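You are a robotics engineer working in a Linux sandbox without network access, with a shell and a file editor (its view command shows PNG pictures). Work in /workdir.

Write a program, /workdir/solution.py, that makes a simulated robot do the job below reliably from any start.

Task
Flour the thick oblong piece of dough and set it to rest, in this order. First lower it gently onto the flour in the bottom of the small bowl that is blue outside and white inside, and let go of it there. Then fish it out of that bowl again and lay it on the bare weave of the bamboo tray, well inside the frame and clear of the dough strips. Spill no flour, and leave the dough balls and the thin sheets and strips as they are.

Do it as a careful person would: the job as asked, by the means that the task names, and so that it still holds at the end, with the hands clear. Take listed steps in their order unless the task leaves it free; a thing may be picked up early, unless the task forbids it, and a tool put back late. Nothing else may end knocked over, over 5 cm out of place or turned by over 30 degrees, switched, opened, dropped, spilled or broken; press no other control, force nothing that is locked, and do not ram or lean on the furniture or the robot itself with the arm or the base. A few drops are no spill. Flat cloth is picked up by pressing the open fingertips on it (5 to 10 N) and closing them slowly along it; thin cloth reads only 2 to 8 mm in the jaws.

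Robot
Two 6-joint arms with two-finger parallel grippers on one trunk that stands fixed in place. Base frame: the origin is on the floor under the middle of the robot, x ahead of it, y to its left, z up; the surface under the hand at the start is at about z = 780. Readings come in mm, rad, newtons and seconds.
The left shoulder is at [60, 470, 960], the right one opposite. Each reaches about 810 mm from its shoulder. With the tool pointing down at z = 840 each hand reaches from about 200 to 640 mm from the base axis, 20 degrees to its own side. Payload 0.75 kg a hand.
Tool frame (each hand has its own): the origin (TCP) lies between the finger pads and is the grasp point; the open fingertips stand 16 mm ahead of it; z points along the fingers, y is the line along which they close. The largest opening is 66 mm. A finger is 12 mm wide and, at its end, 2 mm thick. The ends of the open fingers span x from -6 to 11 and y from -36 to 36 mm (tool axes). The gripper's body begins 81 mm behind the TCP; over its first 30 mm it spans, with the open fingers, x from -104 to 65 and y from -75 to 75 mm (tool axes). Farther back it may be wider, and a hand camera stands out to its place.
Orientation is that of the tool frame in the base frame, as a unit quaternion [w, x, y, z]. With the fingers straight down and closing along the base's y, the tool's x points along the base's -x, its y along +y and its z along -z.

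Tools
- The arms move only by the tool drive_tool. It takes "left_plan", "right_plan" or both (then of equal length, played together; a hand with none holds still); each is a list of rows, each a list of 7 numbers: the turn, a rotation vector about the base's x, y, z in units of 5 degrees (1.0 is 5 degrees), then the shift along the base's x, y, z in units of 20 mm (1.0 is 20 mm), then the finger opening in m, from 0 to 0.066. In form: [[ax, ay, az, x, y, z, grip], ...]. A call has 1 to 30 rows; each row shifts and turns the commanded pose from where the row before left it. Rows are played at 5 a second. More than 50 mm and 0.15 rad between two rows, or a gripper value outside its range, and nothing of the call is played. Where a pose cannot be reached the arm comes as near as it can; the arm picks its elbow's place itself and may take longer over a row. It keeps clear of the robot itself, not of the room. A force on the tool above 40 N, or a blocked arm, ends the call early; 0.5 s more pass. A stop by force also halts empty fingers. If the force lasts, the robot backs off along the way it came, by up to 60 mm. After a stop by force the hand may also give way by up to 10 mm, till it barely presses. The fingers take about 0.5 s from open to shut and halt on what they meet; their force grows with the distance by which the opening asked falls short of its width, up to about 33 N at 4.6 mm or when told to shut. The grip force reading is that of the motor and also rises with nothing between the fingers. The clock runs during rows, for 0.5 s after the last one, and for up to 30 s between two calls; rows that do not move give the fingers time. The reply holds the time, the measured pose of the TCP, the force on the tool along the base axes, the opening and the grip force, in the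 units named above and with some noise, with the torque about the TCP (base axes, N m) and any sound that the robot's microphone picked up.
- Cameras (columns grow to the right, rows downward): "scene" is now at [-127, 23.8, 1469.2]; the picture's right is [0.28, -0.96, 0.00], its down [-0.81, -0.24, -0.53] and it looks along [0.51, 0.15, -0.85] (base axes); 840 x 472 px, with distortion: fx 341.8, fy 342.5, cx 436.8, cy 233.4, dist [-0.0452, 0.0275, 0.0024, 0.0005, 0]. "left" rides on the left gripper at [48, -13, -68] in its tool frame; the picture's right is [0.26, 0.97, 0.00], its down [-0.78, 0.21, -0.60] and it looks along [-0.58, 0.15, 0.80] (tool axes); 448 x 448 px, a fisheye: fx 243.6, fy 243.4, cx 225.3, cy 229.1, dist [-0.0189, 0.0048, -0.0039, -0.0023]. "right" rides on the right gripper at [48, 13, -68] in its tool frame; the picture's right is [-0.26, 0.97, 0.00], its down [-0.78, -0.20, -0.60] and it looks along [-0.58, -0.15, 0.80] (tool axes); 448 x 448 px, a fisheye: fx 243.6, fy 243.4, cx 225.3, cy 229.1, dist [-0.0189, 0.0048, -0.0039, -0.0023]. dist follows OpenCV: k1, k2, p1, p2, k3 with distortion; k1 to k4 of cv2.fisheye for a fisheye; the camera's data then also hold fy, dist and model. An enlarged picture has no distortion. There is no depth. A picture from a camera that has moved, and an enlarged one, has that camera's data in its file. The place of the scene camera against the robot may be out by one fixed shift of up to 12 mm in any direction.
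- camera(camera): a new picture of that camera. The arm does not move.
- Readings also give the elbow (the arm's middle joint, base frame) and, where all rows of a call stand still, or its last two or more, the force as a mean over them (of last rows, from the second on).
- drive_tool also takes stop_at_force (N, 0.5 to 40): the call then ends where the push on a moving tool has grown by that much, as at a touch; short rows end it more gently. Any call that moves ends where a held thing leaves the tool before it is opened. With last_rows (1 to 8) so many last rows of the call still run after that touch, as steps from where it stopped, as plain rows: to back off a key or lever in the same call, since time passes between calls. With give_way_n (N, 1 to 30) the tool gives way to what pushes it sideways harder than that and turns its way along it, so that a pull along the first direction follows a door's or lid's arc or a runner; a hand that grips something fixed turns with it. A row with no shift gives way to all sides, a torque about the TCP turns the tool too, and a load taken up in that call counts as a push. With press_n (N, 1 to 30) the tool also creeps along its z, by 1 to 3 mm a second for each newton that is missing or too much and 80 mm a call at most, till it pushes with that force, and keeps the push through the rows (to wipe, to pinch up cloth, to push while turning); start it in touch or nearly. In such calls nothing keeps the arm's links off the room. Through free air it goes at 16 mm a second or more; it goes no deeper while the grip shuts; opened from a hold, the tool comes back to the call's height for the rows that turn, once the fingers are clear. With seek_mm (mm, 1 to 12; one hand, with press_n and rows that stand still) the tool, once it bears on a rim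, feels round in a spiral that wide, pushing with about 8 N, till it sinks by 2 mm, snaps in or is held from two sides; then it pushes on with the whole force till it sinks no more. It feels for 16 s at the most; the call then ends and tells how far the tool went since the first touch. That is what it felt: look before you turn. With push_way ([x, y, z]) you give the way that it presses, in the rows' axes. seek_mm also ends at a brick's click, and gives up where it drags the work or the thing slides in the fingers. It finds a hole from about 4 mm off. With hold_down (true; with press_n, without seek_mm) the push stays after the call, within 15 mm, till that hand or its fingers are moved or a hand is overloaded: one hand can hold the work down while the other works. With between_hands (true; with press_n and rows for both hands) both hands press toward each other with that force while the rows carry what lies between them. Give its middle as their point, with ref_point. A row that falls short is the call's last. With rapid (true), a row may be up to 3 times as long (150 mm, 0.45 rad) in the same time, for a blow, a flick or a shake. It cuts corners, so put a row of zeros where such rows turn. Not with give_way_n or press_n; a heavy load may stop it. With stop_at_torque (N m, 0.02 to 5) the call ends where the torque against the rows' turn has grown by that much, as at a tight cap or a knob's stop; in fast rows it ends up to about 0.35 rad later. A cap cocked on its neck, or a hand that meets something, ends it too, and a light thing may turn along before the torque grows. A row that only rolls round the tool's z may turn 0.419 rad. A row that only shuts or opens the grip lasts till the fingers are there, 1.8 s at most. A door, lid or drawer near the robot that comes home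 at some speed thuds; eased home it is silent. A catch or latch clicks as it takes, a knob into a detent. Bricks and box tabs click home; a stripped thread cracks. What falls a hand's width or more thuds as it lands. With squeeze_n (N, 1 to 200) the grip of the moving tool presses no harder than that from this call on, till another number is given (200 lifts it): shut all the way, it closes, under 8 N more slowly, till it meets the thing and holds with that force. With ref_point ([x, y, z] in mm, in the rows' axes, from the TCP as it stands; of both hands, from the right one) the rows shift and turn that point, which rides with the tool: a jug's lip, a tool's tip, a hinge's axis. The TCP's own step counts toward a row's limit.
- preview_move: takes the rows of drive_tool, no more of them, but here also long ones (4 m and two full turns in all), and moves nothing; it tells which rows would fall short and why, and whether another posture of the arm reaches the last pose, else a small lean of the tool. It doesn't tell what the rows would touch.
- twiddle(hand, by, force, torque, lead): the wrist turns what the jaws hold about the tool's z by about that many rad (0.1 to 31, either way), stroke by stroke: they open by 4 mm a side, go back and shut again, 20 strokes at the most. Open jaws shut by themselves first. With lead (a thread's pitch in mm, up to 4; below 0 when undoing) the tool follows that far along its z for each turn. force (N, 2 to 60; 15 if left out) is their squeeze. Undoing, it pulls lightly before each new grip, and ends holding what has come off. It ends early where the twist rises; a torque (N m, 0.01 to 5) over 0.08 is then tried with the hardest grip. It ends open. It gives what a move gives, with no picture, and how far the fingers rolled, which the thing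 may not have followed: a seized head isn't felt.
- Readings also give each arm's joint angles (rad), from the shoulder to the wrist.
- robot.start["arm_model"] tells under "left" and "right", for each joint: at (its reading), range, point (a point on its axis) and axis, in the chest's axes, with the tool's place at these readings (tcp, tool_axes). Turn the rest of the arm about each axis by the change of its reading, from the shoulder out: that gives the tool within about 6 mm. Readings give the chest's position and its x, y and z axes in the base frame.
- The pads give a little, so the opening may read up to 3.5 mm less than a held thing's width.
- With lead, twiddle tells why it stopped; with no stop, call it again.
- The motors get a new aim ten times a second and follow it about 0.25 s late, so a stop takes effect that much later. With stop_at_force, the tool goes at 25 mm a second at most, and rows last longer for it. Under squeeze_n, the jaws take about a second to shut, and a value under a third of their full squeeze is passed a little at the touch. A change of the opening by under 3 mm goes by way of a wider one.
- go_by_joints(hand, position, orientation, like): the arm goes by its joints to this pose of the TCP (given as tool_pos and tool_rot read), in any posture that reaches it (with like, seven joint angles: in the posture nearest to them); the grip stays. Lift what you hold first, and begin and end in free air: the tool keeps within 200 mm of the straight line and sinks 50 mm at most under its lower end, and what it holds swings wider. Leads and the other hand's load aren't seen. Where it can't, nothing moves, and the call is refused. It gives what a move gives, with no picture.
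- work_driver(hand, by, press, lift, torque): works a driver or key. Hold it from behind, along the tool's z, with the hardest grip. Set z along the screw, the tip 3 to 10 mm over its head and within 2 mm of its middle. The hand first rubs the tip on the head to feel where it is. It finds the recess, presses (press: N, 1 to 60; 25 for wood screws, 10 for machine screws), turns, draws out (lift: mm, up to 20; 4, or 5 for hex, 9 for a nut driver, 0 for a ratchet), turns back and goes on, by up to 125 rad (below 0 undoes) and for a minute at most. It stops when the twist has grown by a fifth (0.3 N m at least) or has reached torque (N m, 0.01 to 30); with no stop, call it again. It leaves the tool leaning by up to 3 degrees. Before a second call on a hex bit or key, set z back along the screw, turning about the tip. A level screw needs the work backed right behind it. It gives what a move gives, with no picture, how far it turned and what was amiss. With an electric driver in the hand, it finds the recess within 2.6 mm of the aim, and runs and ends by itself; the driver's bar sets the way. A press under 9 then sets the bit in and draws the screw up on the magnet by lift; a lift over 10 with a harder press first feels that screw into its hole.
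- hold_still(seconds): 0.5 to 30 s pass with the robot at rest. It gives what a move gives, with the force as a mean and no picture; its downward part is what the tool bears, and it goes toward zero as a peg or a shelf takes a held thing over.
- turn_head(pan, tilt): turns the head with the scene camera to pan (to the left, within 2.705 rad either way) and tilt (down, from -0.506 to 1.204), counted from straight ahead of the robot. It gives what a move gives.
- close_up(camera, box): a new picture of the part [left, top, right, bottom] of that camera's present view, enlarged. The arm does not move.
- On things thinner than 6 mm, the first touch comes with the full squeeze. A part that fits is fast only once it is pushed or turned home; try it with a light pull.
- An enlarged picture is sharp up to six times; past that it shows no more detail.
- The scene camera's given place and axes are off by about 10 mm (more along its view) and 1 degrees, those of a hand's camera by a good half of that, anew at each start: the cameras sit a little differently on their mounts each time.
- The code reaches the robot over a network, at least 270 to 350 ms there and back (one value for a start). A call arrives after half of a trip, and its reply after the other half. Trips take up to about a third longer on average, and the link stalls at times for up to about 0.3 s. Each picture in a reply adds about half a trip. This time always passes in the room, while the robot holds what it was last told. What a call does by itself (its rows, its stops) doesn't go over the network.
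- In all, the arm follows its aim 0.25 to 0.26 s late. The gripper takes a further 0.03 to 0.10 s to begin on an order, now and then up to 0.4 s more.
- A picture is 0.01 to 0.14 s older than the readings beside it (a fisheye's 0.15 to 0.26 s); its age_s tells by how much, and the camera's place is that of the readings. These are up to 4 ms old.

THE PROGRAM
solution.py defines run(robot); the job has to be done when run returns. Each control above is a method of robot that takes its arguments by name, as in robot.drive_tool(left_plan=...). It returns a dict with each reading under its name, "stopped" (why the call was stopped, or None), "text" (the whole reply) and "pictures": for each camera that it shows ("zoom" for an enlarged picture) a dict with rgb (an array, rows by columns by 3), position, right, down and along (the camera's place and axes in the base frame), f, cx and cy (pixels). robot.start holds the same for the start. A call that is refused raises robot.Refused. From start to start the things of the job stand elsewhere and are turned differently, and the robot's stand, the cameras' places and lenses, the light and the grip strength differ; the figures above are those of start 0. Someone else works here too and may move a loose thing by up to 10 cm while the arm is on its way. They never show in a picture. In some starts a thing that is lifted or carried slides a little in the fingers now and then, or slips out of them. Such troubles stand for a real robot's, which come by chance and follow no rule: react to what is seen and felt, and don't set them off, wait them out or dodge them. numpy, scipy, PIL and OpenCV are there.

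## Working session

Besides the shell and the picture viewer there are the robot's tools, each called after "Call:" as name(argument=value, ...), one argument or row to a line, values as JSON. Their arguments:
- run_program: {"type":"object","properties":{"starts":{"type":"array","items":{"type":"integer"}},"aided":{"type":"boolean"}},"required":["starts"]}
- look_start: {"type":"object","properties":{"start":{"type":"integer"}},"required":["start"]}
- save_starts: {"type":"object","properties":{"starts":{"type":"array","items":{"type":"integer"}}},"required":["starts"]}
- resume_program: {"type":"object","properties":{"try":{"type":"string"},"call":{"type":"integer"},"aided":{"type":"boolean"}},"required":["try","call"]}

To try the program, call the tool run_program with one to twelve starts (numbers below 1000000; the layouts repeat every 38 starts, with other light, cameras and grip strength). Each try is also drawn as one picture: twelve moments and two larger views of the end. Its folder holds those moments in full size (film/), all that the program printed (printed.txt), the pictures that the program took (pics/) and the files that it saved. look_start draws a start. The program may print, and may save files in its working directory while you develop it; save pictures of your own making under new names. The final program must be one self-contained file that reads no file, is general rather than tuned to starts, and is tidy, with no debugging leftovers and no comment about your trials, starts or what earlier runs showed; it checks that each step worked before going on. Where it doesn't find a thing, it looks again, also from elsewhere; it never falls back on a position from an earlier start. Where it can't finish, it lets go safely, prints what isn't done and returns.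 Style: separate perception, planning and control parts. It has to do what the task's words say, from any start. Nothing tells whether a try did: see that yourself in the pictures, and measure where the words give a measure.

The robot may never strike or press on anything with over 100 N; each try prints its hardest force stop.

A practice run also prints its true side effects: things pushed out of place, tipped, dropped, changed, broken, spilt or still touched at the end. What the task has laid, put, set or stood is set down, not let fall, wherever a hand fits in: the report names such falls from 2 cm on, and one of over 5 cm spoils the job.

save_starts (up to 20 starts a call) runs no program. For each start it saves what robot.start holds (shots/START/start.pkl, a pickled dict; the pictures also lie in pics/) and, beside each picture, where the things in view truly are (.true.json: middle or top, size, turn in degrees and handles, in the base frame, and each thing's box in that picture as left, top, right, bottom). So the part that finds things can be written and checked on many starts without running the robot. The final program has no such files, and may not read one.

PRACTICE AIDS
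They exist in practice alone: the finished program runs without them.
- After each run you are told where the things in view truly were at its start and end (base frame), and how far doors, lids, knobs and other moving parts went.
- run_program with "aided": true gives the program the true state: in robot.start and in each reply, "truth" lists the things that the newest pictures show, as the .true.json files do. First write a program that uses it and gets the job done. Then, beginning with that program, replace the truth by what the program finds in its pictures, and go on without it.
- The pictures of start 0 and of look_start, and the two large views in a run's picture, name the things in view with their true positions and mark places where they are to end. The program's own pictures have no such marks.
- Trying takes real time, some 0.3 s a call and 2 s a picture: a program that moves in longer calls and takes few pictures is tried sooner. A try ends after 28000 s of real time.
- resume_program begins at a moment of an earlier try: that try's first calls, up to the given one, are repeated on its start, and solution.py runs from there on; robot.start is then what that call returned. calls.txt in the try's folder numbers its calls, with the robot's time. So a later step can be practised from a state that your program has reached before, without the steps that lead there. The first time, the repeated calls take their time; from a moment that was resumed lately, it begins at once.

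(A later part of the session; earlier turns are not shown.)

Call:
run_program(
  starts=[254,266,267,271,272,274,277,278,280,285,290,294],
)

```text
start 254: the program ran to its end; ended at 245 s after 138 calls; force stops 0; side effects: none; picture: runs/096_start254/film.png
truly, at the start (base frame, mm): flattened dough piece middle [427.0, -215.0, 784.0]; cereal bowl middle [366.0, 116.0, 814.0], turned -90.0 degrees; bamboo tray middle [748.0, 445.0, 796.0], turned -92.0 degrees; floury dough bowl middle [608.0, 58.0, 827.0], turned -90.0 degrees; dough lump middle [616.0, 74.0, 827.0]
truly, at the end (base frame, mm): flattened dough piece middle [691.0, 479.0, 798.0]; cereal bowl middle [366.0, 116.0, 814.0], turned -90.0 degrees; bamboo tray middle [748.0, 444.0, 796.0], turned -92.0 degrees; pasta machine crank middle [503.0, -495.0, 871.0], turned to -0.0 degrees (shut 0.0, open 360.0); left wide noodle roller middle [563.0, -600.0, 887.0], turned to 0.0 degrees (shut 0.0, open 360.0); right wide noodle roller middle [562.0, -617.0, 887.0], turned to 0.0 degrees (shut 0.0, open 360.0); plain roller middle [566.0, -548.0, 880.0], turned to -0.0 degrees (shut 0.0, open 360.0); left fine noodle roller middle [561.0, -635.0, 887.0], turned to 0.0 degrees (shut 0.0, open 360.0); right fine noodle roller middle [560.0, -652.0, 887.0], turned to 0.0 degrees (shut 0.0, open 360.0); thickness dial middle [668.0, -536.0, 880.0], turned to 45.0 degrees (shut 0.0, open 270.0)
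truly, parts that move: pasta machine crank turns from 0 (shut) to 360 (open) degrees: -0 at the start, -0 to -0 on the way, -0 at the end; right wide noodle roller turns from 0 (shut) to 360 (open) degrees: 0 at the start, 0 to 0 on the way, 0 at the end; plain roller turns from 0 (shut) to 360 (open) degrees: -0 at the start, -0 to -0 on the way, -0 at the end; right fine noodle roller turns from 0 (shut) to 360 (open) degrees: 0 at the start, 0 to 0 on the way, 0 at the end; thickness dial turns from 0 (shut) to 270 (open) degrees: 45 at the start, 45 to 45 on the way, 45 at the end; left wide noodle roller turns from 0 (shut) to 360 (open) degrees: 0 at the start, 0 to 0 on the way, 0 at the end; kitchen scale tare button slides from 0 (shut) to 2 (open) mm: -0 at the start, -0 to -0 on the way, -0 at the end; left fine noodle roller turns from 0 (shut) to 360 (open) degrees: 0 at the start, 0 to 0 on the way, 0 at the end

start 266: the program ran to its end; ended at 225 s after 131 calls; force stops 0; side effects: none; picture: runs/096_start266/film.png
truly, at the start (base frame, mm): flattened dough piece middle [427.0, -165.0, 784.0]; cereal bowl middle [283.0, 183.0, 814.0], turned -112.0 degrees; bamboo tray middle [730.0, 472.0, 796.0], turned -90.0 degrees; floury dough bowl middle [608.0, 108.0, 827.0], turned -90.0 degrees; dough lump middle [616.0, 124.0, 827.0]; purple spatula middle [522.0, -246.0, 784.0], turned -151.0 degrees
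truly, at the end (base frame, mm): flattened dough piece middle [669.0, 497.0, 797.0]; cereal bowl middle [283.0, 183.0, 814.0], turned -112.0 degrees; bamboo tray middle [730.0, 472.0, 796.0], turned -90.0 degrees; pasta machine crank middle [503.0, -445.0, 871.0], turned to -0.0 degrees (shut 0.0, open 360.0); left fine noodle roller middle [561.0, -585.0, 887.0], turned to 0.0 degrees (shut 0.0, open 360.0); right wide noodle roller middle [562.0, -567.0, 887.0], turned to 0.0 degrees (shut 0.0, open 360.0); right fine noodle roller middle [560.0, -602.0, 887.0], turned to 0.0 degrees (shut 0.0, open 360.0); left wide noodle roller middle [563.0, -550.0, 887.0], turned to 0.0 degrees (shut 0.0, open 360.0); plain roller middle [566.0, -498.0, 880.0], turned to -0.0 degrees (shut 0.0, open 360.0); thickness dial middle [668.0, -486.0, 880.0], turned to 45.0 degrees (shut 0.0, open 270.0)
truly, parts that move: pasta machine crank turns from 0 (shut) to 360 (open) degrees: -0 at the start, -0 to -0 on the way, -0 at the end; right wide noodle roller turns from 0 (shut) to 360 (open) degrees: 0 at the start, 0 to 0 on the way, 0 at the end; left fine noodle roller turns from 0 (shut) to 360 (open) degrees: 0 at the start, 0 to 0 on the way, 0 at the end; right fine noodle roller turns from 0 (shut) to 360 (open) degrees: 0 at the start, 0 to 0 on the way, 0 at the end; plain roller turns from 0 (shut) to 360 (open) degrees: -0 at the start, -0 to -0 on the way, -0 at the end; thickness dial turns from 0 (shut) to 270 (open) degrees: 45 at the start, 45 to 45 on the way, 45 at the end; left wide noodle roller turns from 0 (shut) to 360 (open) degrees: 0 at the start, 0 to 0 on the way, 0 at the end

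start 267: the program ran to its end; ended at 192 s after 107 calls; force stops 0; side effects: none; picture: runs/096_start267/film.png
truly, at the start (base frame, mm): flattened dough piece middle [427.0, -215.0, 784.0]; cereal bowl middle [280.0, 116.0, 814.0], turned -58.0 degrees; bamboo tray middle [742.0, 454.0, 796.0], turned 89.0 degrees; floury dough bowl middle [608.0, 58.0, 827.0], turned -90.0 degrees; dough lump middle [616.0, 74.0, 827.0]; purple spatula middle [522.0, -296.0, 784.0], turned -151.0 degrees
truly, at the end (base frame, mm): flattened dough piece middle [626.0, 374.0, 796.0]; cereal bowl middle [280.0, 116.0, 814.0], turned -58.0 degrees; bamboo tray middle [742.0, 454.0, 796.0], turned 89.0 degrees; pasta machine crank middle [503.0, -495.0, 871.0], turned to -0.0 degrees (shut 0.0, open 360.0); left wide noodle roller middle [563.0, -600.0, 887.0], turned to 0.0 degrees (shut 0.0, open 360.0); right wide noodle roller middle [562.0, -617.0, 887.0], turned to 0.0 degrees (shut 0.0, open 360.0); plain roller middle [566.0, -548.0, 880.0], turned to -0.0 degrees (shut 0.0, open 360.0); left fine noodle roller middle [561.0, -635.0, 887.0], turned to 0.0 degrees (shut 0.0, open 360.0); right fine noodle roller middle [560.0, -652.0, 887.0], turned to 0.0 degrees (shut 0.0, open 360.0); thickness dial middle [668.0, -536.0, 880.0], turned to 45.0 degrees (shut 0.0, open 270.0); rested dough strip middle [606.0, 559.0, 791.0], its own corners [[681.0, 544.0, 790.0], [681.0, 570.0, 790.0], [532.0, 573.0, 790.0], [532.0, 547.0, 790.0]], 100% lying open; rested dough strip middle [609.0, 483.0, 791.0], its own corners [[688.0, 466.0, 790.0], [688.0, 493.0, 791.0], [531.0, 499.0, 791.0], [530.0, 472.0, 791.0]], 100% lying open; rested dough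 strip middle [618.0, 597.0, 791.0], its own corners [[700.0, 577.0, 791.0], [701.0, 606.0, 791.0], [536.0, 615.0, 790.0], [535.0, 586.0, 791.0]], 100% lying open; rested dough strip middle [621.0, 520.0, 791.0], its own corners [[709.0, 504.0, 790.0], [709.0, 535.0, 791.0], [532.0, 536.0, 791.0], [533.0, 505.0, 791.0]], 100% lying open
truly, parts that move: pasta machine crank turns from 0 (shut) to 360 (open) degrees: -0 at the start, -0 to -0 on the way, -0 at the end; right wide noodle roller turns from 0 (shut) to 360 (open) degrees: 0 at the start, 0 to 0 on the way, 0 at the end; plain roller turns from 0 (shut) to 360 (open) degrees: -0 at the start, -0 to -0 on the way, -0 at the end; right fine noodle roller turns from 0 (shut) to 360 (open) degrees: 0 at the start, 0 to 0 on the way, 0 at the end; thickness dial turns from 0 (shut) to 270 (open) degrees: 45 at the start, 45 to 45 on the way, 45 at the end; left wide noodle roller turns from 0 (shut) to 360 (open) degrees: 0 at the start, 0 to 0 on the way, 0 at the end; left fine noodle roller turns from 0 (shut) to 360 (open) degrees: 0 at the start, 0 to 0 on the way, 0 at the end

start 271: the program ran to its end; ended at 191 s after 103 calls; force stops 0; side effects: none; picture: runs/096_start271/film.png
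truly, at the start (base frame, mm): flattened dough piece middle [477.0, -215.0, 784.0]; cereal bowl middle [325.0, -41.0, 814.0], turned -148.0 degrees; bamboo tray middle [775.0, 445.0, 796.0], turned 93.0 degrees
truly, at the end (base frame, mm): flattened dough piece middle [675.0, 365.0, 797.0]; cereal bowl middle [325.0, -41.0, 814.0], turned -148.0 degrees; bamboo tray middle [775.0, 445.0, 796.0], turned 93.0 degrees; pasta machine crank middle [553.0, -495.0, 871.0], turned to -0.0 degrees (shut 0.0, open 360.0); left wide noodle roller middle [613.0, -600.0, 887.0], turned to 0.0 degrees (shut 0.0, open 360.0); right wide noodle roller middle [612.0, -617.0, 887.0], turned to 0.0 degrees (shut 0.0, open 360.0); plain roller middle [616.0, -548.0, 880.0], turned to -0.0 degrees (shut 0.0, open 360.0); left fine noodle roller middle [611.0, -635.0, 887.0], turned to 0.0 degrees (shut 0.0, open 360.0); right fine noodle roller middle [610.0, -652.0, 887.0], turned to 0.0 degrees (shut 0.0, open 360.0); rested dough strip middle [632.0, 540.0, 791.0], its own corners [[707.0, 530.0, 791.0], [705.0, 556.0, 790.0], [557.0, 548.0, 790.0], [559.0, 523.0, 790.0]], 100% lying open; rested dough strip middle [641.0, 578.0, 791.0], its own corners [[724.0, 565.0, 791.0], [723.0, 594.0, 791.0], [558.0, 591.0, 790.0], [559.0, 562.0, 791.0]], 100% lying open
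truly, parts that move: pasta machine crank turns from 0 (shut) to 360 (open) degrees: -0 at the start, -0 to -0 on the way, -0 at the end; left wide noodle roller turns from 0 (shut) to 360 (open) degrees: 0 at the start, 0 to 0 on the way, 0 at the end; right wide noodle roller turns from 0 (shut) to 360 (open) degrees: 0 at the start, 0 to 0 on the way, 0 at the end; plain roller turns from 0 (shut) to 360 (open) degrees: -0 at the start, -0 to -0 on the way, -0 at the end; right fine noodle roller turns from 0 (shut) to 360 (open) degrees: 0 at the start, 0 to 0 on the way, 0 at the end; left fine noodle roller turns from 0 (shut) to 360 (open) degrees: 0 at the start, 0 to 0 on the way, 0 at the end; thickness dial turns from 0 (shut) to 270 (open) degrees: 45 at the start, 45 to 45 on the way, 45 at the end

start 272: the program ran to its end; ended at 239 s after 136 calls; force stops 0; side effects: none; picture: runs/096_start272/film.png
truly, at the start (base frame, mm): flattened dough piece middle [427.0, -215.0, 784.0]; cereal bowl middle [328.0, 155.0, 814.0], turned 115.0 degrees; bamboo tray middle [730.0, 422.0, 796.0], turned -90.0 degrees; floury dough bowl middle [608.0, 58.0, 827.0], turned -90.0 degrees; dough lump middle [616.0, 74.0, 827.0]; purple spatula middle [522.0, -296.0, 784.0], turned -151.0 degrees
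truly, at the end (base frame, mm): flattened dough piece middle [665.0, 457.0, 797.0]; cereal bowl middle [328.0, 155.0, 814.0], turned 115.0 degrees; bamboo tray middle [730.0, 422.0, 796.0], turned -90.0 degrees; pasta machine crank middle [503.0, -495.0, 871.0], turned to -0.0 degrees (shut 0.0, open 360.0); left wide noodle roller middle [563.0, -600.0, 887.0], turned to 0.0 degrees (shut 0.0, open 360.0); right wide noodle roller middle [562.0, -617.0, 887.0], turned to 0.0 degrees (shut 0.0, open 360.0); plain roller middle [566.0, -548.0, 880.0], turned to -0.0 degrees (shut 0.0, open 360.0); left fine noodle roller middle [561.0, -635.0, 887.0], turned to 0.0 degrees (shut 0.0, open 360.0); right fine noodle roller middle [560.0, -652.0, 887.0], turned to 0.0 degrees (shut 0.0, open 360.0); thickness dial middle [668.0, -536.0, 880.0], turned to 45.0 degrees (shut 0.0, open 270.0)
truly, parts that move: pasta machine crank turns from 0 (shut) to 360 (open) degrees: -0 at the start, -0 to -0 on the way, -0 at the end; right wide noodle roller turns from 0 (shut) to 360 (open) degrees: 0 at the start, 0 to 0 on the way, 0 at the end; plain roller turns from 0 (shut) to 360 (open) degrees: -0 at the start, -0 to -0 on the way, -0 at the end; left fine noodle roller turns from 0 (shut) to 360 (open) degrees: 0 at the start, 0 to 0 on the way, 0 at the end; right fine noodle roller turns from 0 (shut) to 360 (open) degrees: 0 at the start, 0 to 0 on the way, 0 at the end; thickness dial turns from 0 (shut) to 270 (open) degrees: 45 at the start, 45 to 45 on the way, 45 at the end; left wide noodle roller turns from 0 (shut) to 360 (open) degrees: 0 at the start, 0 to 0 on the way, 0 at the end

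start 274: the program ran to its end; ended at 236 s after 130 calls; force stops 0; side effects: none; picture: runs/096_start274/film.png
truly, at the start (base frame, mm): flattened dough piece middle [477.0, -215.0, 784.0]; cereal bowl middle [326.0, 125.0, 814.0], turned -133.0 degrees; bamboo tray middle [780.0, 422.0, 796.0], turned -90.0 degrees; floury dough bowl middle [658.0, 58.0, 827.0], turned -90.0 degrees; dough lump middle [666.0, 74.0, 827.0]; purple spatula middle [572.0, -296.0, 784.0], turned -151.0 degrees
truly, at the end (base frame, mm): flattened dough piece middle [686.0, 470.0, 798.0]; cereal bowl middle [326.0, 125.0, 814.0], turned -133.0 degrees; bamboo tray middle [780.0, 422.0, 796.0], turned -90.0 degrees; pasta machine crank middle [553.0, -495.0, 871.0], turned to -0.0 degrees (shut 0.0, open 360.0); left wide noodle roller middle [613.0, -600.0, 887.0], turned to 0.0 degrees (shut 0.0, open 360.0); right wide noodle roller middle [612.0, -617.0, 887.0], turned to 0.0 degrees (shut 0.0, open 360.0); left fine noodle roller middle [611.0, -635.0, 887.0], turned to 0.0 degrees (shut 0.0, open 360.0); plain roller middle [616.0, -548.0, 880.0], turned to -0.0 degrees (shut 0.0, open 360.0); right fine noodle roller middle [610.0, -652.0, 887.0], turned to 0.0 degrees (shut 0.0, open 360.0)
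truly, parts that move: pasta machine crank turns from 0 (shut) to 360 (open) degrees: -0 at the start, -0 to -0 on the way, -0 at the end; plain roller turns from 0 (shut) to 360 (open) degrees: -0 at the start, -0 to -0 on the way, -0 at the end; left wide noodle roller turns from 0 (shut) to 360 (open) degrees: 0 at the start, 0 to 0 on the way, 0 at the end; right wide noodle roller turns from 0 (shut) to 360 (open) degrees: 0 at the start, 0 to 0 on the way, 0 at the end; right fine noodle roller turns from 0 (shut) to 360 (open) degrees: 0 at the start, 0 to 0 on the way, 0 at the end; thickness dial turns from 0 (shut) to 270 (open) degrees: 45 at the start, 45 to 45 on the way, 45 at the end; left fine noodle roller turns from 0 (shut) to 360 (open) degrees: 0 at the start, 0 to 0 on the way, 0 at the end

start 277: the program ran to its end; ended at 192 s after 101 calls; force stops 0; side effects: none; picture: runs/096_start277/film.png
truly, at the start (base frame, mm): flattened dough piece middle [427.0, -265.0, 784.0]; cereal bowl middle [324.0, 48.0, 814.0], turned -136.0 degrees; bamboo tray middle [743.0, 414.0, 796.0], turned 89.0 degrees; dough lump middle [616.0, 24.0, 827.0]; floury dough bowl middle [608.0, 8.0, 827.0], turned -90.0 degrees; rested dough strip middle [610.0, 443.0, 791.0], its own corners [[689.0, 426.0, 790.0], [689.0, 453.0, 791.0], [532.0, 460.0, 791.0], [531.0, 433.0, 791.0]], 100% lying open
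truly, at the end (base frame, mm): flattened dough piece middle [635.0, 341.0, 798.0]; cereal bowl middle [324.0, 48.0, 814.0], turned -136.0 degrees; bamboo tray middle [743.0, 414.0, 796.0], turned 89.0 degrees; pasta machine crank middle [503.0, -545.0, 871.0], turned to -0.0 degrees (shut 0.0, open 360.0); plain roller middle [566.0, -598.0, 880.0], turned to -0.0 degrees (shut 0.0, open 360.0); left wide noodle roller middle [563.0, -650.0, 887.0], turned to 0.0 degrees (shut 0.0, open 360.0); right wide noodle roller middle [562.0, -667.0, 887.0], turned to 0.0 degrees (shut 0.0, open 360.0); left fine noodle roller middle [561.0, -685.0, 887.0], turned to 0.0 degrees (shut 0.0, open 360.0); right fine noodle roller middle [560.0, -702.0, 887.0], turned to 0.0 degrees (shut 0.0, open 360.0); thickness dial middle [668.0, -586.0, 880.0], turned to 45.0 degrees (shut 0.0, open 270.0); rested dough strip middle [608.0, 519.0, 791.0], its own corners [[682.0, 504.0, 790.0], [682.0, 530.0, 790.0], [533.0, 534.0, 790.0], [533.0, 508.0, 790.0]], 100% lying open; rested dough strip middle [620.0, 557.0, 791.0], its own corners [[702.0, 537.0, 791.0], [703.0, 566.0, 791.0], [537.0, 576.0, 790.0], [536.0, 547.0, 791.0]], 100% lying open; purple spatula middle [522.0, -346.0, 784.0], turned -151.0 degrees; rested dough strip middle [622.0, 481.0, 791.0], its own corners [[711.0, 465.0, 790.0], [710.0, 495.0, 791.0], [533.0, 496.0, 791.0], [534.0, 465.0, 791.0]], 100% lying open; rested dough strip middle [610.0, 443.0, 791.0], its own corners [[689.0, 426.0, 790.0], [689.0, 453.0, 791.0], [532.0, 460.0, 791.0], [531.0, 433.0, 791.0]], 100% lying open
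truly, parts that move: pasta machine crank turns from 0 (shut) to 360 (open) degrees: -0 at the start, -0 to -0 on the way, -0 at the end; thickness dial turns from 0 (shut) to 270 (open) degrees: 45 at the start, 45 to 45 on the way, 45 at the end; plain roller turns from 0 (shut) to 360 (open) degrees: -0 at the start, -0 to -0 on the way, -0 at the end; left wide noodle roller turns from 0 (shut) to 360 (open) degrees: 0 at the start, 0 to 0 on the way, 0 at the end; right wide noodle roller turns from 0 (shut) to 360 (open) degrees: 0 at the start, 0 to 0 on the way, 0 at the end; left fine noodle roller turns from 0 (shut) to 360 (open) degrees: 0 at the start, 0 to 0 on the way, 0 at the end; right fine noodle roller turns from 0 (shut) to 360 (open) degrees: 0 at the start, 0 to 0 on the way, 0 at the end

start 278: the program ran to its end; ended at 186 s after 101 calls; force stops 0; side effects: none; picture: runs/096_start278/film.png
truly, at the start (base frame, mm): flattened dough piece middle [477.0, -215.0, 784.0]; cereal bowl middle [365.0, 30.0, 814.0], turned -132.0 degrees; bamboo tray middle [740.0, 459.0, 796.0], turned 95.0 degrees
truly, at the end (base frame, mm): flattened dough piece middle [641.0, 367.0, 798.0]; cereal bowl middle [365.0, 30.0, 814.0], turned -132.0 degrees; bamboo tray middle [740.0, 459.0, 796.0], turned 95.0 degrees; pasta machine crank middle [553.0, -495.0, 871.0], turned to -0.0 degrees (shut 0.0, open 360.0); left wide noodle roller middle [613.0, -600.0, 887.0], turned to 0.0 degrees (shut 0.0, open 360.0); right wide noodle roller middle [612.0, -617.0, 887.0], turned to 0.0 degrees (shut 0.0, open 360.0); left fine noodle roller middle [611.0, -635.0, 887.0], turned to 0.0 degrees (shut 0.0, open 360.0);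 plain roller middle [616.0, -548.0, 880.0], turned to -0.0 degrees (shut 0.0, open 360.0); right fine noodle roller middle [610.0, -652.0, 887.0], turned to 0.0 degrees (shut 0.0, open 360.0); rested dough strip middle [594.0, 549.0, 791.0], its own corners [[670.0, 542.0, 790.0], [667.0, 568.0, 790.0], [519.0, 556.0, 790.0], [521.0, 530.0, 790.0]], 100% lying open; rested dough strip middle [602.0, 588.0, 791.0], its own corners [[686.0, 577.0, 791.0], [684.0, 606.0, 791.0], [518.0, 598.0, 790.0], [520.0, 569.0, 791.0]], 100% lying open; rested dough strip middle [612.0, 512.0, 791.0], its own corners [[702.0, 506.0, 790.0], [699.0, 536.0, 791.0], [523.0, 518.0, 791.0], [526.0, 488.0, 791.0]], 100% lying open; rested dough strip middle [605.0, 474.0, 791.0], its own corners [[685.0, 465.0, 790.0], [683.0, 492.0, 791.0], [525.0, 482.0, 791.0], [527.0, 455.0, 791.0]], 100% lying open
truly, parts that move: pasta machine crank turns from 0 (shut) to 360 (open) degrees: -0 at the start, -0 to -0 on the way, -0 at the end; right wide noodle roller turns from 0 (shut) to 360 (open) degrees: 0 at the start, 0 to 0 on the way, 0 at the end; plain roller turns from 0 (shut) to 360 (open) degrees: -0 at the start, -0 to -0 on the way, -0 at the end; right fine noodle roller turns from 0 (shut) to 360 (open) degrees: 0 at the start, 0 to 0 on the way, 0 at the end; left wide noodle roller turns from 0 (shut) to 360 (open) degrees: 0 at the start, 0 to 0 on the way, 0 at the end; thickness dial turns from 0 (shut) to 270 (open) degrees: 45 at the start, 45 to 45 on the way, 45 at the end; left fine noodle roller turns from 0 (shut) to 360 (open) degrees: 0 at the start, 0 to 0 on the way, 0 at the end

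start 280: the program ran to its end; ended at 431 s after 178 calls; force stops 0; side effects: none; picture: runs/096_start280/film.png
truly, at the start (base frame, mm): flattened dough piece middle [427.0, -265.0, 784.0]; cereal bowl middle [361.0, -108.0, 814.0], turned 54.0 degrees; bamboo tray middle [730.0, 373.0, 796.0], turned -90.0 degrees; floury dough bowl middle [608.0, 8.0, 827.0], turned -90.0 degrees; dough lump middle [616.0, 24.0, 827.0]; purple spatula middle [522.0, -346.0, 784.0], turned -151.0 degrees
truly, at the end (base frame, mm): flattened dough piece middle [667.0, 416.0, 798.0]; cereal bowl middle [361.0, -108.0, 814.0], turned 54.0 degrees; bamboo tray middle [730.0, 372.0, 796.0], turned -90.0 degrees; pasta machine crank middle [503.0, -545.0, 871.0], turned to -0.0 degrees (shut 0.0, open 360.0); plain roller middle [566.0, -598.0, 880.0], turned to -0.0 degrees (shut 0.0, open 360.0); left wide noodle roller middle [563.0, -649.0, 887.0], turned to 0.0 degrees (shut 0.0, open 360.0); right wide noodle roller middle [562.0, -666.0, 887.0], turned to 0.0 degrees (shut 0.0, open 360.0); left fine noodle roller middle [561.0, -685.0, 887.0], turned to 0.0 degrees (shut 0.0, open 360.0); right fine noodle roller middle [560.0, -702.0, 887.0], turned to 0.0 degrees (shut 0.0, open 360.0); thickness dial middle [668.0, -586.0, 880.0], turned to 45.0 degrees (shut 0.0, open 270.0); purple spatula middle [522.0, -346.0, 784.0], turned -151.0 degrees
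truly, parts that move: pasta machine crank turns from 0 (shut) to 360 (open) degrees: -0 at the start, -0 to -0 on the way, -0 at the end; plain roller turns from 0 (shut) to 360 (open) degrees: -0 at the start, -0 to -0 on the way, -0 at the end; right wide noodle roller turns from 0 (shut) to 360 (open) degrees: 0 at the start, 0 to 0 on the way, 0 at the end; left fine noodle roller turns from 0 (shut) to 360 (open) degrees: 0 at the start, 0 to 0 on the way, 0 at the end; right fine noodle roller turns from 0 (shut) to 360 (open) degrees: 0 at the start, 0 to 0 on the way, 0 at the end; left wide noodle roller turns from 0 (shut) to 360 (open) degrees: 0 at the start, 0 to 0 on the way, 0 at the end; thickness dial turns from 0 (shut) to 270 (open) degrees: 45 at the start, 45 to 45 on the way, 45 at the end; kitchen scale tare button slides from 0 (shut) to 2 (open) mm: -0 at the start, -0 to -0 on the way, -0 at the end

start 285: the program ran to its end; ended at 231 s after 132 calls; force stops 0; side effects: none; picture: runs/096_start285/film.png
truly, at the start (base frame, mm): flattened dough piece middle [477.0, -265.0, 784.0]; cereal bowl middle [436.0, -109.0, 814.0], turned -1.0 degrees; bamboo tray middle [780.0, 372.0, 796.0], turned -90.0 degrees; purple spatula middle [572.0, -346.0, 784.0], turned -151.0 degrees; floury dough bowl middle [658.0, 8.0, 827.0], turned -90.0 degrees; dough lump middle [666.0, 24.0, 827.0]; pasta machine crank middle [553.0, -545.0, 871.0], turned to -0.0 degrees (shut 0.0, open 360.0)
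truly, at the end (base frame, mm): flattened dough piece middle [691.0, 431.0, 797.0]; cereal bowl middle [436.0, -109.0, 814.0], turned -1.0 degrees; bamboo tray middle [780.0, 372.0, 796.0], turned -90.0 degrees; pasta machine crank middle [553.0, -545.0, 871.0], turned to -0.0 degrees (shut 0.0, open 360.0); plain roller middle [616.0, -598.0, 880.0], turned to -0.0 degrees (shut 0.0, open 360.0); left wide noodle roller middle [613.0, -650.0, 887.0], turned to 0.0 degrees (shut 0.0, open 360.0); right wide noodle roller middle [612.0, -667.0, 887.0], turned to 0.0 degrees (shut 0.0, open 360.0); left fine noodle roller middle [611.0, -685.0, 887.0], turned to 0.0 degrees (shut 0.0, open 360.0); right fine noodle roller middle [610.0, -702.0, 887.0], turned to 0.0 degrees (shut 0.0, open 360.0)
truly, parts that move: pasta machine crank turns from 0 (shut) to 360 (open) degrees: -0 at the start, -0 to -0 on the way, -0 at the end; plain roller turns from 0 (shut) to 360 (open) degrees: -0 at the start, -0 to -0 on the way, -0 at the end; right wide noodle roller turns from 0 (shut) to 360 (open) degrees: 0 at the start, 0 to 0 on the way, 0 at the end; right fine noodle roller turns from 0 (shut) to 360 (open) degrees: 0 at the start, 0 to 0 on the way, 0 at the end; thickness dial turns from 0 (shut) to 270 (open) degrees: 45 at the start, 45 to 45 on the way, 45 at the end; kitchen scale tare button slides from 0 (shut) to 2 (open) mm: -0 at the start, -0 to -0 on the way, -0 at the end; left wide noodle roller turns from 0 (shut) to 360 (open) degrees: 0 at the start, 0 to 0 on the way, 0 at the end; left fine noodle roller turns from 0 (shut) to 360 (open) degrees: 0 at the start, 0 to 0 on the way, 0 at the end

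start 290: the program ran to its end; ended at 237 s after 136 calls; force stops 0; side effects: none; picture: runs/096_start290/film.png
truly, at the start (base frame, mm): flattened dough piece middle [427.0, -215.0, 784.0]; cereal bowl middle [376.0, 146.0, 814.0], turned -96.0 degrees; bamboo tray middle [730.0, 422.0, 796.0], turned -90.0 degrees; floury dough bowl middle [608.0, 58.0, 827.0], turned -90.0 degrees; dough lump middle [616.0, 74.0, 827.0]; purple spatula middle [522.0, -296.0, 784.0], turned -151.0 degrees
truly, at the end (base frame, mm): flattened dough piece middle [669.0, 462.0, 797.0]; cereal bowl middle [376.0, 146.0, 814.0], turned -96.0 degrees; bamboo tray middle [730.0, 422.0, 796.0], turned -90.0 degrees; pasta machine crank middle [503.0, -495.0, 871.0], turned to -0.0 degrees (shut 0.0, open 360.0); left wide noodle roller middle [563.0, -600.0, 887.0], turned to 0.0 degrees (shut 0.0, open 360.0); right wide noodle roller middle [562.0, -617.0, 887.0], turned to 0.0 degrees (shut 0.0, open 360.0); plain roller middle [566.0, -548.0, 880.0], turned to -0.0 degrees (shut 0.0, open 360.0); left fine noodle roller middle [561.0, -635.0, 887.0], turned to 0.0 degrees (shut 0.0, open 360.0); right fine noodle roller middle [560.0, -652.0, 887.0], turned to 0.0 degrees (shut 0.0, open 360.0); thickness dial middle [668.0, -536.0, 880.0], turned to 45.0 degrees (shut 0.0, open 270.0)
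truly, parts that move: pasta machine crank turns from 0 (shut) to 360 (open) degrees: -0 at the start, -0 to -0 on the way, -0 at the end; right fine noodle roller turns from 0 (shut) to 360 (open) degrees: 0 at the start, 0 to 0 on the way, 0 at the end; thickness dial turns from 0 (shut) to 270 (open) degrees: 45 at the start, 45 to 45 on the way, 45 at the end; right wide noodle roller turns from 0 (shut) to 360 (open) degrees: 0 at the start, 0 to 0 on the way, 0 at the end; plain roller turns from 0 (shut) to 360 (open) degrees: -0 at the start, -0 to -0 on the way, -0 at the end; left wide noodle roller turns from 0 (shut) to 360 (open) degrees: 0 at the start, 0 to 0 on the way, 0 at the end; left fine noodle roller turns from 0 (shut) to 360 (open) degrees: 0 at the start, 0 to 0 on the way, 0 at the end

start 294: the program ran to its end; ended at 225 s after 128 calls; force stops 0; side effects: none; picture: runs/096_start294/film.png
truly, at the start (base frame, mm): flattened dough piece middle [477.0, -215.0, 784.0]; cereal bowl middle [356.0, -31.0, 814.0], turned -36.0 degrees; bamboo tray middle [738.0, 454.0, 796.0], turned 83.0 degrees; purple spatula middle [572.0, -296.0, 784.0], turned -151.0 degrees; floury dough bowl middle [658.0, 58.0, 827.0], turned -90.0 degrees; dough lump middle [666.0, 74.0, 827.0]
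truly, at the end (base frame, mm): flattened dough piece middle [638.0, 392.0, 799.0]; cereal bowl middle [356.0, -31.0, 814.0], turned -36.0 degrees; bamboo tray middle [738.0, 454.0, 796.0], turned 83.0 degrees; pasta machine crank middle [553.0, -495.0, 871.0], turned to -0.0 degrees (shut 0.0, open 360.0); left wide noodle roller middle [613.0, -599.0, 887.0], turned to 0.0 degrees (shut 0.0, open 360.0); right wide noodle roller middle [612.0, -616.0, 887.0], turned to 0.0 degrees (shut 0.0, open 360.0); plain roller middle [616.0, -548.0, 880.0], turned to -0.0 degrees (shut 0.0, open 360.0); left fine noodle roller middle [611.0, -635.0, 887.0], turned to 0.0 degrees (shut 0.0, open 360.0); right fine noodle roller middle [610.0, -652.0, 887.0], turned to 0.0 degrees (shut 0.0, open 360.0); rested dough strip middle [615.0, 573.0, 791.0], its own corners [[687.0, 550.0, 790.0], [690.0, 576.0, 790.0], [543.0, 596.0, 790.0], [540.0, 570.0, 790.0]], 100% lying open; rested dough strip middle [609.0, 498.0, 791.0], its own corners [[685.0, 472.0, 790.0], [689.0, 499.0, 791.0], [533.0, 522.0, 791.0], [529.0, 496.0, 791.0]], 100% lying open; rested dough strip middle [625.0, 534.0, 791.0], its own corners [[711.0, 508.0, 790.0], [714.0, 539.0, 791.0], [539.0, 559.0, 791.0], [535.0, 528.0, 791.0]], 100% lying open; rested dough strip middle [631.0, 610.0, 791.0], its own corners [[710.0, 581.0, 791.0], [714.0, 610.0, 791.0], [551.0, 637.0, 790.0], [547.0, 609.0, 791.0]], 100% lying open
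truly, parts that move: pasta machine crank turns from 0 (shut) to 360 (open) degrees: -0 at the start, -0 to -0 on the way, -0 at the end; right wide noodle roller turns from 0 (shut) to 360 (open) degrees: 0 at the start, 0 to 0 on the way, 0 at the end; left fine noodle roller turns from 0 (shut) to 360 (open) degrees: 0 at the start, 0 to 0 on the way, 0 at the end; plain roller turns from 0 (shut) to 360 (open) degrees: -0 at the start, -0 to -0 on the way, -0 at the end; right fine noodle roller turns from 0 (shut) to 360 (open) degrees: 0 at the start, 0 to 0 on the way, 0 at the end; left wide noodle roller turns from 0 (shut) to 360 (open) degrees: 0 at the start, 0 to 0 on the way, 0 at the end
```

```bash
cd /workdir; ls; ls runs | tail -30; cat runs/096_start280/printed.txt | head -120
```

```text
dev
pics
runs
shots
solution.py
src
start0
078_start234
079_start234
080_start234
081_start223
082_start218
083_start236
084_start223
085_start223
086_start223
087_start247
088_start228
089_start236
090_start223
091_start228
092_start236
093_start253
094_start242
095_start218
096_start254
096_start266
096_start267
096_start271
096_start272
096_start274
096_start277
096_start278
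096_start280
096_start285
096_start290
096_start294
[1] t3 l [ 301.   558.9 1042.4] err [ 1.  -0.9  2.5] rot [-1.6  0.5 -0.1] hd 180 lean 2 F [-9. -4. -5.] gap 66.0 0.2
[2] t6 r [ 300.5 -560.3 1042.1] err [ 0.5 -0.1  2.2] rot [1.  0.6 0. ] hd -180 lean 1 F [-9.  3. -8.] gap 65.7 0.2
[4] pic ['scene']
[5] pic ['zoom']
    site_at Site(place=array([ 414.7, -252.3]), z=780.0, in_bowl=False, crease=None)
    plan_grasp [ 415.  -252.3] yaw 90 w 66.0 mid [ 414.7 -252.3] area 4880
    site_at Site(place=array([356.6, -98.7]), z=803.0, in_bowl=True, crease=None)
[6] t13 r [ 300.1 -120.6  927.5] err [-1.8 -1.5 -5.5] rot [-0.7 -0.3  0.2] hd -128 lean 1 F [ -8. -12.  -4.] gap 44.0 0.0
[7] pic ['right']
[8] t17 r [ 353.2 -166.   889.5] err [ 0.2 -0.5 -3.5] rot [0.1 0.2 0.1] hd -130 lean 0 F [0. 1. 5.] gap 22.4 0.1
[9] pic ['right']
[10] t21 r [ 329.1 -148.4  875.5] err [-0.5 -1.  -0.5] rot [-0.3 -0.5  0.3] hd -130 lean 1 F [ 0. -1.  2.] gap 66.0 0.0
[11] pic ['right']
[12] t25 r [ 355.5 -125.8  875.5] err [2.9 1.4 3.5] rot [0.1 0.  0. ] hd -130 lean 0 F [ -9. -10.  -0.] gap 36.0 0.0
[13] pic ['right']
    fit_hand_error [-2.  -1.6 -0.6] -0.2 bowl [ 362.7 -108.9] misfit 0.54 mount [-11.    3.2   9.8  -0.5   0.1  -0.2]
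    fit_hand_error [-2.  -1.6 -0.6] -0.2 bowl [ 362.8 -109. ] misfit 0.55 mount [-11.    3.2   9.8  -0.5   0.1  -0.2]
    fit_hand_error [-2.  -1.6 -0.6] -0.2 bowl [ 362.8 -109. ] misfit 0.54 mount [-11.    3.2   9.8  -0.5   0.1  -0.2]
[14] t31 r [ 355.7 -125.9  896.1] err [ 0.3 -0.2  2.1] rot [ 0.1 -0.2  0. ] hd -131 lean 3 F [-0.  0. -8.] gap 36.0 0.1
[15] t32 r [ 355.9 -126.1  907.8] err [ 0.2 -0.2 -0.2] rot [-0.  0. -0.] hd -131 lean 3 F [-0.  0. -9.] gap 36.0 0.1
[16] t35 r [ 303.3 -558.1 1044.6] err [3.3 2.1 4.7] rot [ 0.  -0.5  0.1] hd -180 lean 0 F [-9.  4. -8.] gap 36.0 0.1
[17] pic ['zoom']
    site_at Site(place=array([ 422. , -265.2]), z=780.0, in_bowl=False, crease=None)
    plan_grasp [ 422.  -265.2] yaw 90 w 68.0 mid [ 422.  -265.2] area 5020
    site_at Site(place=array([ 362.8, -109.1]), z=803.0, in_bowl=True, crease=None)
[18] t40 r [ 417.4 -267.4  898.9] err [-4.6 -2.2 -5.1] rot [-0.2 -0.7 -0.1] hd -90 lean 1 F [-11.  -6.  -1.] gap 65.6 0.1
[19] pic ['right']
    plan_grasp [ 423.9 -263.8] yaw 90 w 61.4 mid [ 423.9 -263.8] area 4539
[20] t42 r [ 424.9 -264.6  874.7] err [ 1.1 -0.8  0.7] rot [0.1 0.  0.4] hd -90 lean 0 F [-11.  -6.   1.] gap 65.6 0.0
[21] pic ['right']
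    plan_grasp [ 424.5 -263.9] yaw 90 w 61.4 mid [ 424.4 -263.9] area 4553
[22] t45 r [ 423.1 -266.1  829. ] err [-1.4 -2.2 -1. ] rot [ 0.1  0.1 -0.1] hd -90 lean 0 F [3. 1. 6.] gap 65.6 0.1
[23] pic ['right']
    plan_grasp [ 423.2 -264.2] yaw 86 w 61.0 mid [ 423.4 -264.2] area 4537
[24] t47 r [ 422.9 -263.7  809.7] err [-0.2  0.5 -0.3] rot [ 0.1 -0.   0.1] hd -94 lean 0 F [3. 0. 5.] gap 65.6 0.0
[25] pic ['right']
    plan_grasp [ 423.7 -263.7] yaw 88 w 61.8 mid [ 424.  -263.7] area 4645
[26] t49 r [ 421.9 -264.7  794.4] err [-1.7 -1.  -0.6] rot [-0.3  0.4 -0.3] hd -92 lean 1 F [-0. -0.  5.] gap 65.6 0.1
[27] pic ['right']
[28] t51 r [ 428.2 -261.8  813.4] err [3.9 2.  3.4] rot [ 0.3 -0.6  0.1] hd -92 lean 1 F [-1.  0. -9.] gap 65.6 0.1
[29] t53 r [ 426.6 -263.8  795.2] err [ 2.3 -0.   0.2] rot [ 0.3 -0.6  0. ] hd -92 lean 1 F [2. 1. 6.] gap 65.6 0.2
[30] pic ['right']
[31] t55 r [ 427.2 -261.1  812.5] err [2.7 2.6 2.5] rot [ 0.2 -0.5  0. ] hd -92 lean 1 F [-1. -1. -9.] gap 65.6 0.1
[32] t56 r [ 421.8 -265.4  791.5] err [-2.7 -1.7 -3.5] rot [-0.3  0.6 -0. ] hd -92 lean 1 F [3. 2. 5.] gap 65.6 0.0
[33] pic ['right']
[34] t59 r [ 427.4 -263.4  813.9] err [3.1 0.3 3.9] rot [-0.4 -0.2  0.1] hd -92 lean 0 F [-1. -1. -9.] gap 65.6 0.1
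[35] t60 r [ 426.3 -261.5  795.5] err [2.  2.2 0.5] rot [ 0.4 -0.6 -0.2] hd -92 lean 1 F [2. 2. 6.] gap 65.6 0.0
[36] pic ['right']
[37] t62 sink [12.5] [ 425.6 -261.8  783. ] F [3. 1. 6.] gap 65.6 0.1
[38] t64 sink [2.] [ 425.6 -261.7  780.9] F [3. 2. 5.] gap 65.6 0.0
[39] t65 sink [2.] [ 425.9 -261.7  780.7] F [ 3.  1. 10.] gap 65.5 0.0
[40] t66 sink [2.] [ 426.1 -261.7  780.6] F [-0. -1. 13.] gap 65.0 0.0
[41] t67 sink [-2.7] [ 426.1 -261.7  780.6] F [-2. -2. 11.] gap 64.9 0.0
   STOP stopped in row 14 (right hand): the held thing left the tool; the commanded pose is now th
[45] t75 grip [14.] [ 428.  -261.7  780.7] F [-1. -0.  0.] gap 7.2 2.2
[46] t78 r [ 428.6 -261.4  819.7] err [ 0.6  0.3 -2.3] rot [-0.   0.1  0.2] hd -92 lean 0 F [-1. -1. -9.] gap 7.1 1.7
[47] t79 r [ 428.9 -261.4  875. ] err [ 0.3 -0.   1. ] rot [-0.   0.   0.2] hd -92 lean 0 F [-1.  0. -9.] gap 7.1 1.3
    yaw_for 110
    detour [ 377.8 -250.2]
[48] t82 r [ 377.6 -250.4  874.8] err [-0.2 -0.2  0.8] rot [-2.   0.1 -0.3] hd -146 lean 2 F [13.  8. -3.] gap 7.1 2.1
[49] t86 r [ 363.1 -110.9  867.8] err [ 0.3 -1.8 -6.2] rot [-0.6  0.6 -0.2] hd -70 lean 1 F [-11. -14.  -0.] gap 7.1 2.0
[50] pic ['right']
    see_bowl [ 360.7 -107.1]
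[51] t88 r [ 361.3 -107.3  870.1] err [ 0.5 -0.1  0.1] rot [0.1 0.1 0.3] hd -70 lean 0 F [13. 15. -1.] gap 7.1 1.5
[52] pic ['right']
    see_bowl [ 360.8 -107.6]
[53] t90 r [ 360.1 -107.6  857.9] err [-0.7 -0.1 -0.1] rot [-0.1 -0.1 -0. ] hd -70 lean 0 F [2. 2. 5.] gap 7.1 1.7
[54] pic ['right']
    see_bowl [ 360.5 -107.6]
[55] t92 r [ 359.  -108.9  832.4] err [-1.5 -1.4 -0.6] rot [-0.2  0.2 -0. ] hd -70 lean 0 F [1. 2. 5.] gap 7.1 1.5
[56] t94 r [ 360.  -107.7  816.3] err [-0.5 -0.1  0.3] rot [0.3 0.1 0. ] hd -70 lean 0 F [2. 3. 6.] gap 7.1 1.6
[57] t95 sink [4.] [ 360.4 -107.6  811.6] F [2. 2. 7.] gap 7.1 1.7
[58] t96 sink [4.] [ 360.7 -108.2  808.1] F [3. 2. 5.] gap 7.1 1.3
[59] t97 sink [4.] [ 360.3 -108.4  803.8] F [0. 1. 5.] gap 7.1 2.0
[60] t100 let_go [38.] [ 360.4 -108.4  803. ] F [3. 4. 2.] gap 38.2 0.1
[61] t103 r [ 364.5 -105.6  877.2] err [4.1 2.8 3.2] rot [ 0.2 -0.7  0. ] hd -70 lean 1 F [-0. -0. -8.] gap 38.2 0.0
[62] t104 r [ 365.1 -105.3  907.9] err [ 0.6  0.3 -0.1] rot [-0.  0. -0.] hd -70 lean 1 F [ 0. -0. -8.] gap 38.2 0.0
[63] t109 r [ 299.8 -559.4 1045.3] err [-0.2  0.8  5.4] rot [-2.   1.3  0.5] hd -180 lean 2 F [-9.  4. -7.] gap 38.2 0.0
[64] pic ['zoom']
    site_at Site(place=array([ 360.5, -107.5]), z=803.0, in_bowl=True, crease=None)
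    plan_grasp [ 360.2 -104.9] yaw -77 w 25.7 mid [ 360.1 -113.2] area 3680
    tray_site Site(place=array([657.4, 416.7]), z=789.0, in_bowl=False, crease=None)
[65] t115 l [359.6 -51.3 921.6] err [ -4.4  -2.  -11.4] rot [-9.8 -6.6  0.1] hd 118 lean 12 F [-12.  22.  -2.] gap 44.1 0.1
[66] pic ['left']
[67] t118 l [318.2 -80.3 892.9] err [-1.6 -2.3 -0.1] rot [-9.9 -4.4  0.2] hd 118 lean 11 F [-5. 10.  0.] gap 22.5 0.1
[68] pic ['left']
[69] t122 l [352.2 -53.9 875.2] err [ 2.5  3.8 -0.8] rot [-6.6 -4.1 -0.1] hd 119 lean 8 F [ 2. -5.  4.] gap 65.5 0.1
[70] pic ['left']
[71] t126 l [357. -82. 871.] err [-1.3 -2.8 -1. ] rot [-12.7  -7.   -0.1] hd 118 lean 15 F [-7. 12. -0.] gap 36.4 0.0
[72] pic ['left']
    fit_hand_error [ 2.3 -2.3  0.1] -1.3 bowl [ 365.9 -102.7] misfit 0.46 mount [-11.2  -3.3   9.6  -0.8  -0.1   0.1]
    fit_hand_error [ 2.3 -2.3  0.2] -1.3 bowl [ 366.  -102.6] misfit 0.45 mount [-11.2  -3.3   9.6  -0.8  -0.1   0.1]
    fit_hand_error [ 2.3 -2.3  0.2] -1.3 bowl [ 366.  -102.6] misfit 0.46 mount [-11.2  -3.3   9.6  -0.8  -0.1   0.1]
[73] t133 l [355.2 -80.  889.5] err [-1.8  2.  -4.5] rot [-0.1  0.1 -0. ] hd 118 lean 17 F [ 13. -25.  -0.] gap 36.4 0.0
[74] t134 l [354.1 -77.7 905.8] err [-1.1  2.3 -2.2] rot [-0.6 -0.3  0. ] hd 118 lean 18 F [ 10. -17.  -3.] gap 36.4 0.1
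[75] t138 l [ 302.6  559.5 1058.6] err [ 2.6 -0.3 18.7] rot [ 0.3 -1.  -0.2] hd 180 lean 1 F [-8. -4. -8.] gap 36.4 0.2
[76] pic ['zoom']
    site_at Site(place=array([ 366. , -102.6]), z=803.0, in_bowl=True, crease=None)
    plan_grasp [365.7 -99.9] yaw -77 w 25.7 mid [ 365.8 -108.1] area 3699
    tray_site Site(place=array([667.2, 419.8]), z=789.0, in_bowl=False, crease=None)
    relay_site Site(place=array([310.,  80.]), z=780.0, in_bowl=False, crease=None)
[77] t144 r [ 361.2 -104.7  896.9] err [-4.9 -2.1 -7.1] rot [-0.8  0.1 -0.2] hd -77 lean 1 F [-11. -14.  -2.] gap 38.2 0.0
[78] pic ['right']
[79] pic ['zoom']
    plan_grasp [ 360.2 -107.9] yaw -70 w 17.1 mid [ 360.4 -112. ] area 3396
[80] t146 r [ 361.1 -109.3  871.9] err [ 0.9 -1.4 -2.1] rot [-0.3  0.1 -0.2] hd -70 lean 0 F [2. 2. 6.] gap 38.2 0.0
[81] pic ['right']
[82] pic ['zoom']
    plan_grasp [ 359.4 -107. ] yaw -70 w 17.9 mid [ 361.4 -112.6] area 3254
[83] t149 r [ 357.8 -107.1  838.6] err [-1.6 -0.2 -1.4] rot [-0.1  0.3  0.4] hd -70 lean 0 F [2. 2. 6.] gap 38.2 0.1
[84] t151 r [ 359.7 -107.6  818.2] err [ 0.3 -0.7  0.2] rot [ 0.2 -0.1  0.2] hd -70 lean 0 F [3. 3. 6.] gap 38.2 0.2
[85] t152 sink [4.] [ 360.  -108.   814.3] F [3. 4. 6.] gap 38.2 0.0
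[86] t153 sink [4.] [ 360.  -108.2  809.3] F [-0.  0.  4.] gap 38.2 0.0
[87] t155 sink [4.] [ 360.6 -107.9  806.6] F [2. 3. 5.] gap 38.2 0.1
[88] t156 sink [1.6] [ 360.4 -107.9  805. ] F [2. 3. 6.] gap 38.2 0.0
[93] t164 grip_by_steps [] [ 359.5 -108.9  801.5] F [-2. -4.  2.] gap 6.0 1.1
[94] t166 r [ 363.3 -105.3  848.9] err [3.7 3.6 3.9] rot [ 0.3 -0.7  0.4] hd -70 lean 1 F [-0. -2. -8.] gap 6.0 1.7
[95] t167 r [ 363.2 -104.8  873.8] err [-0.1  0.5 -0.2] rot [ 0. -0.  0.] hd -70 lean 1 F [ 0.  0. -8.] gap 6.0 0.9
    yaw_for 75
    detour [325.   32.4]
```

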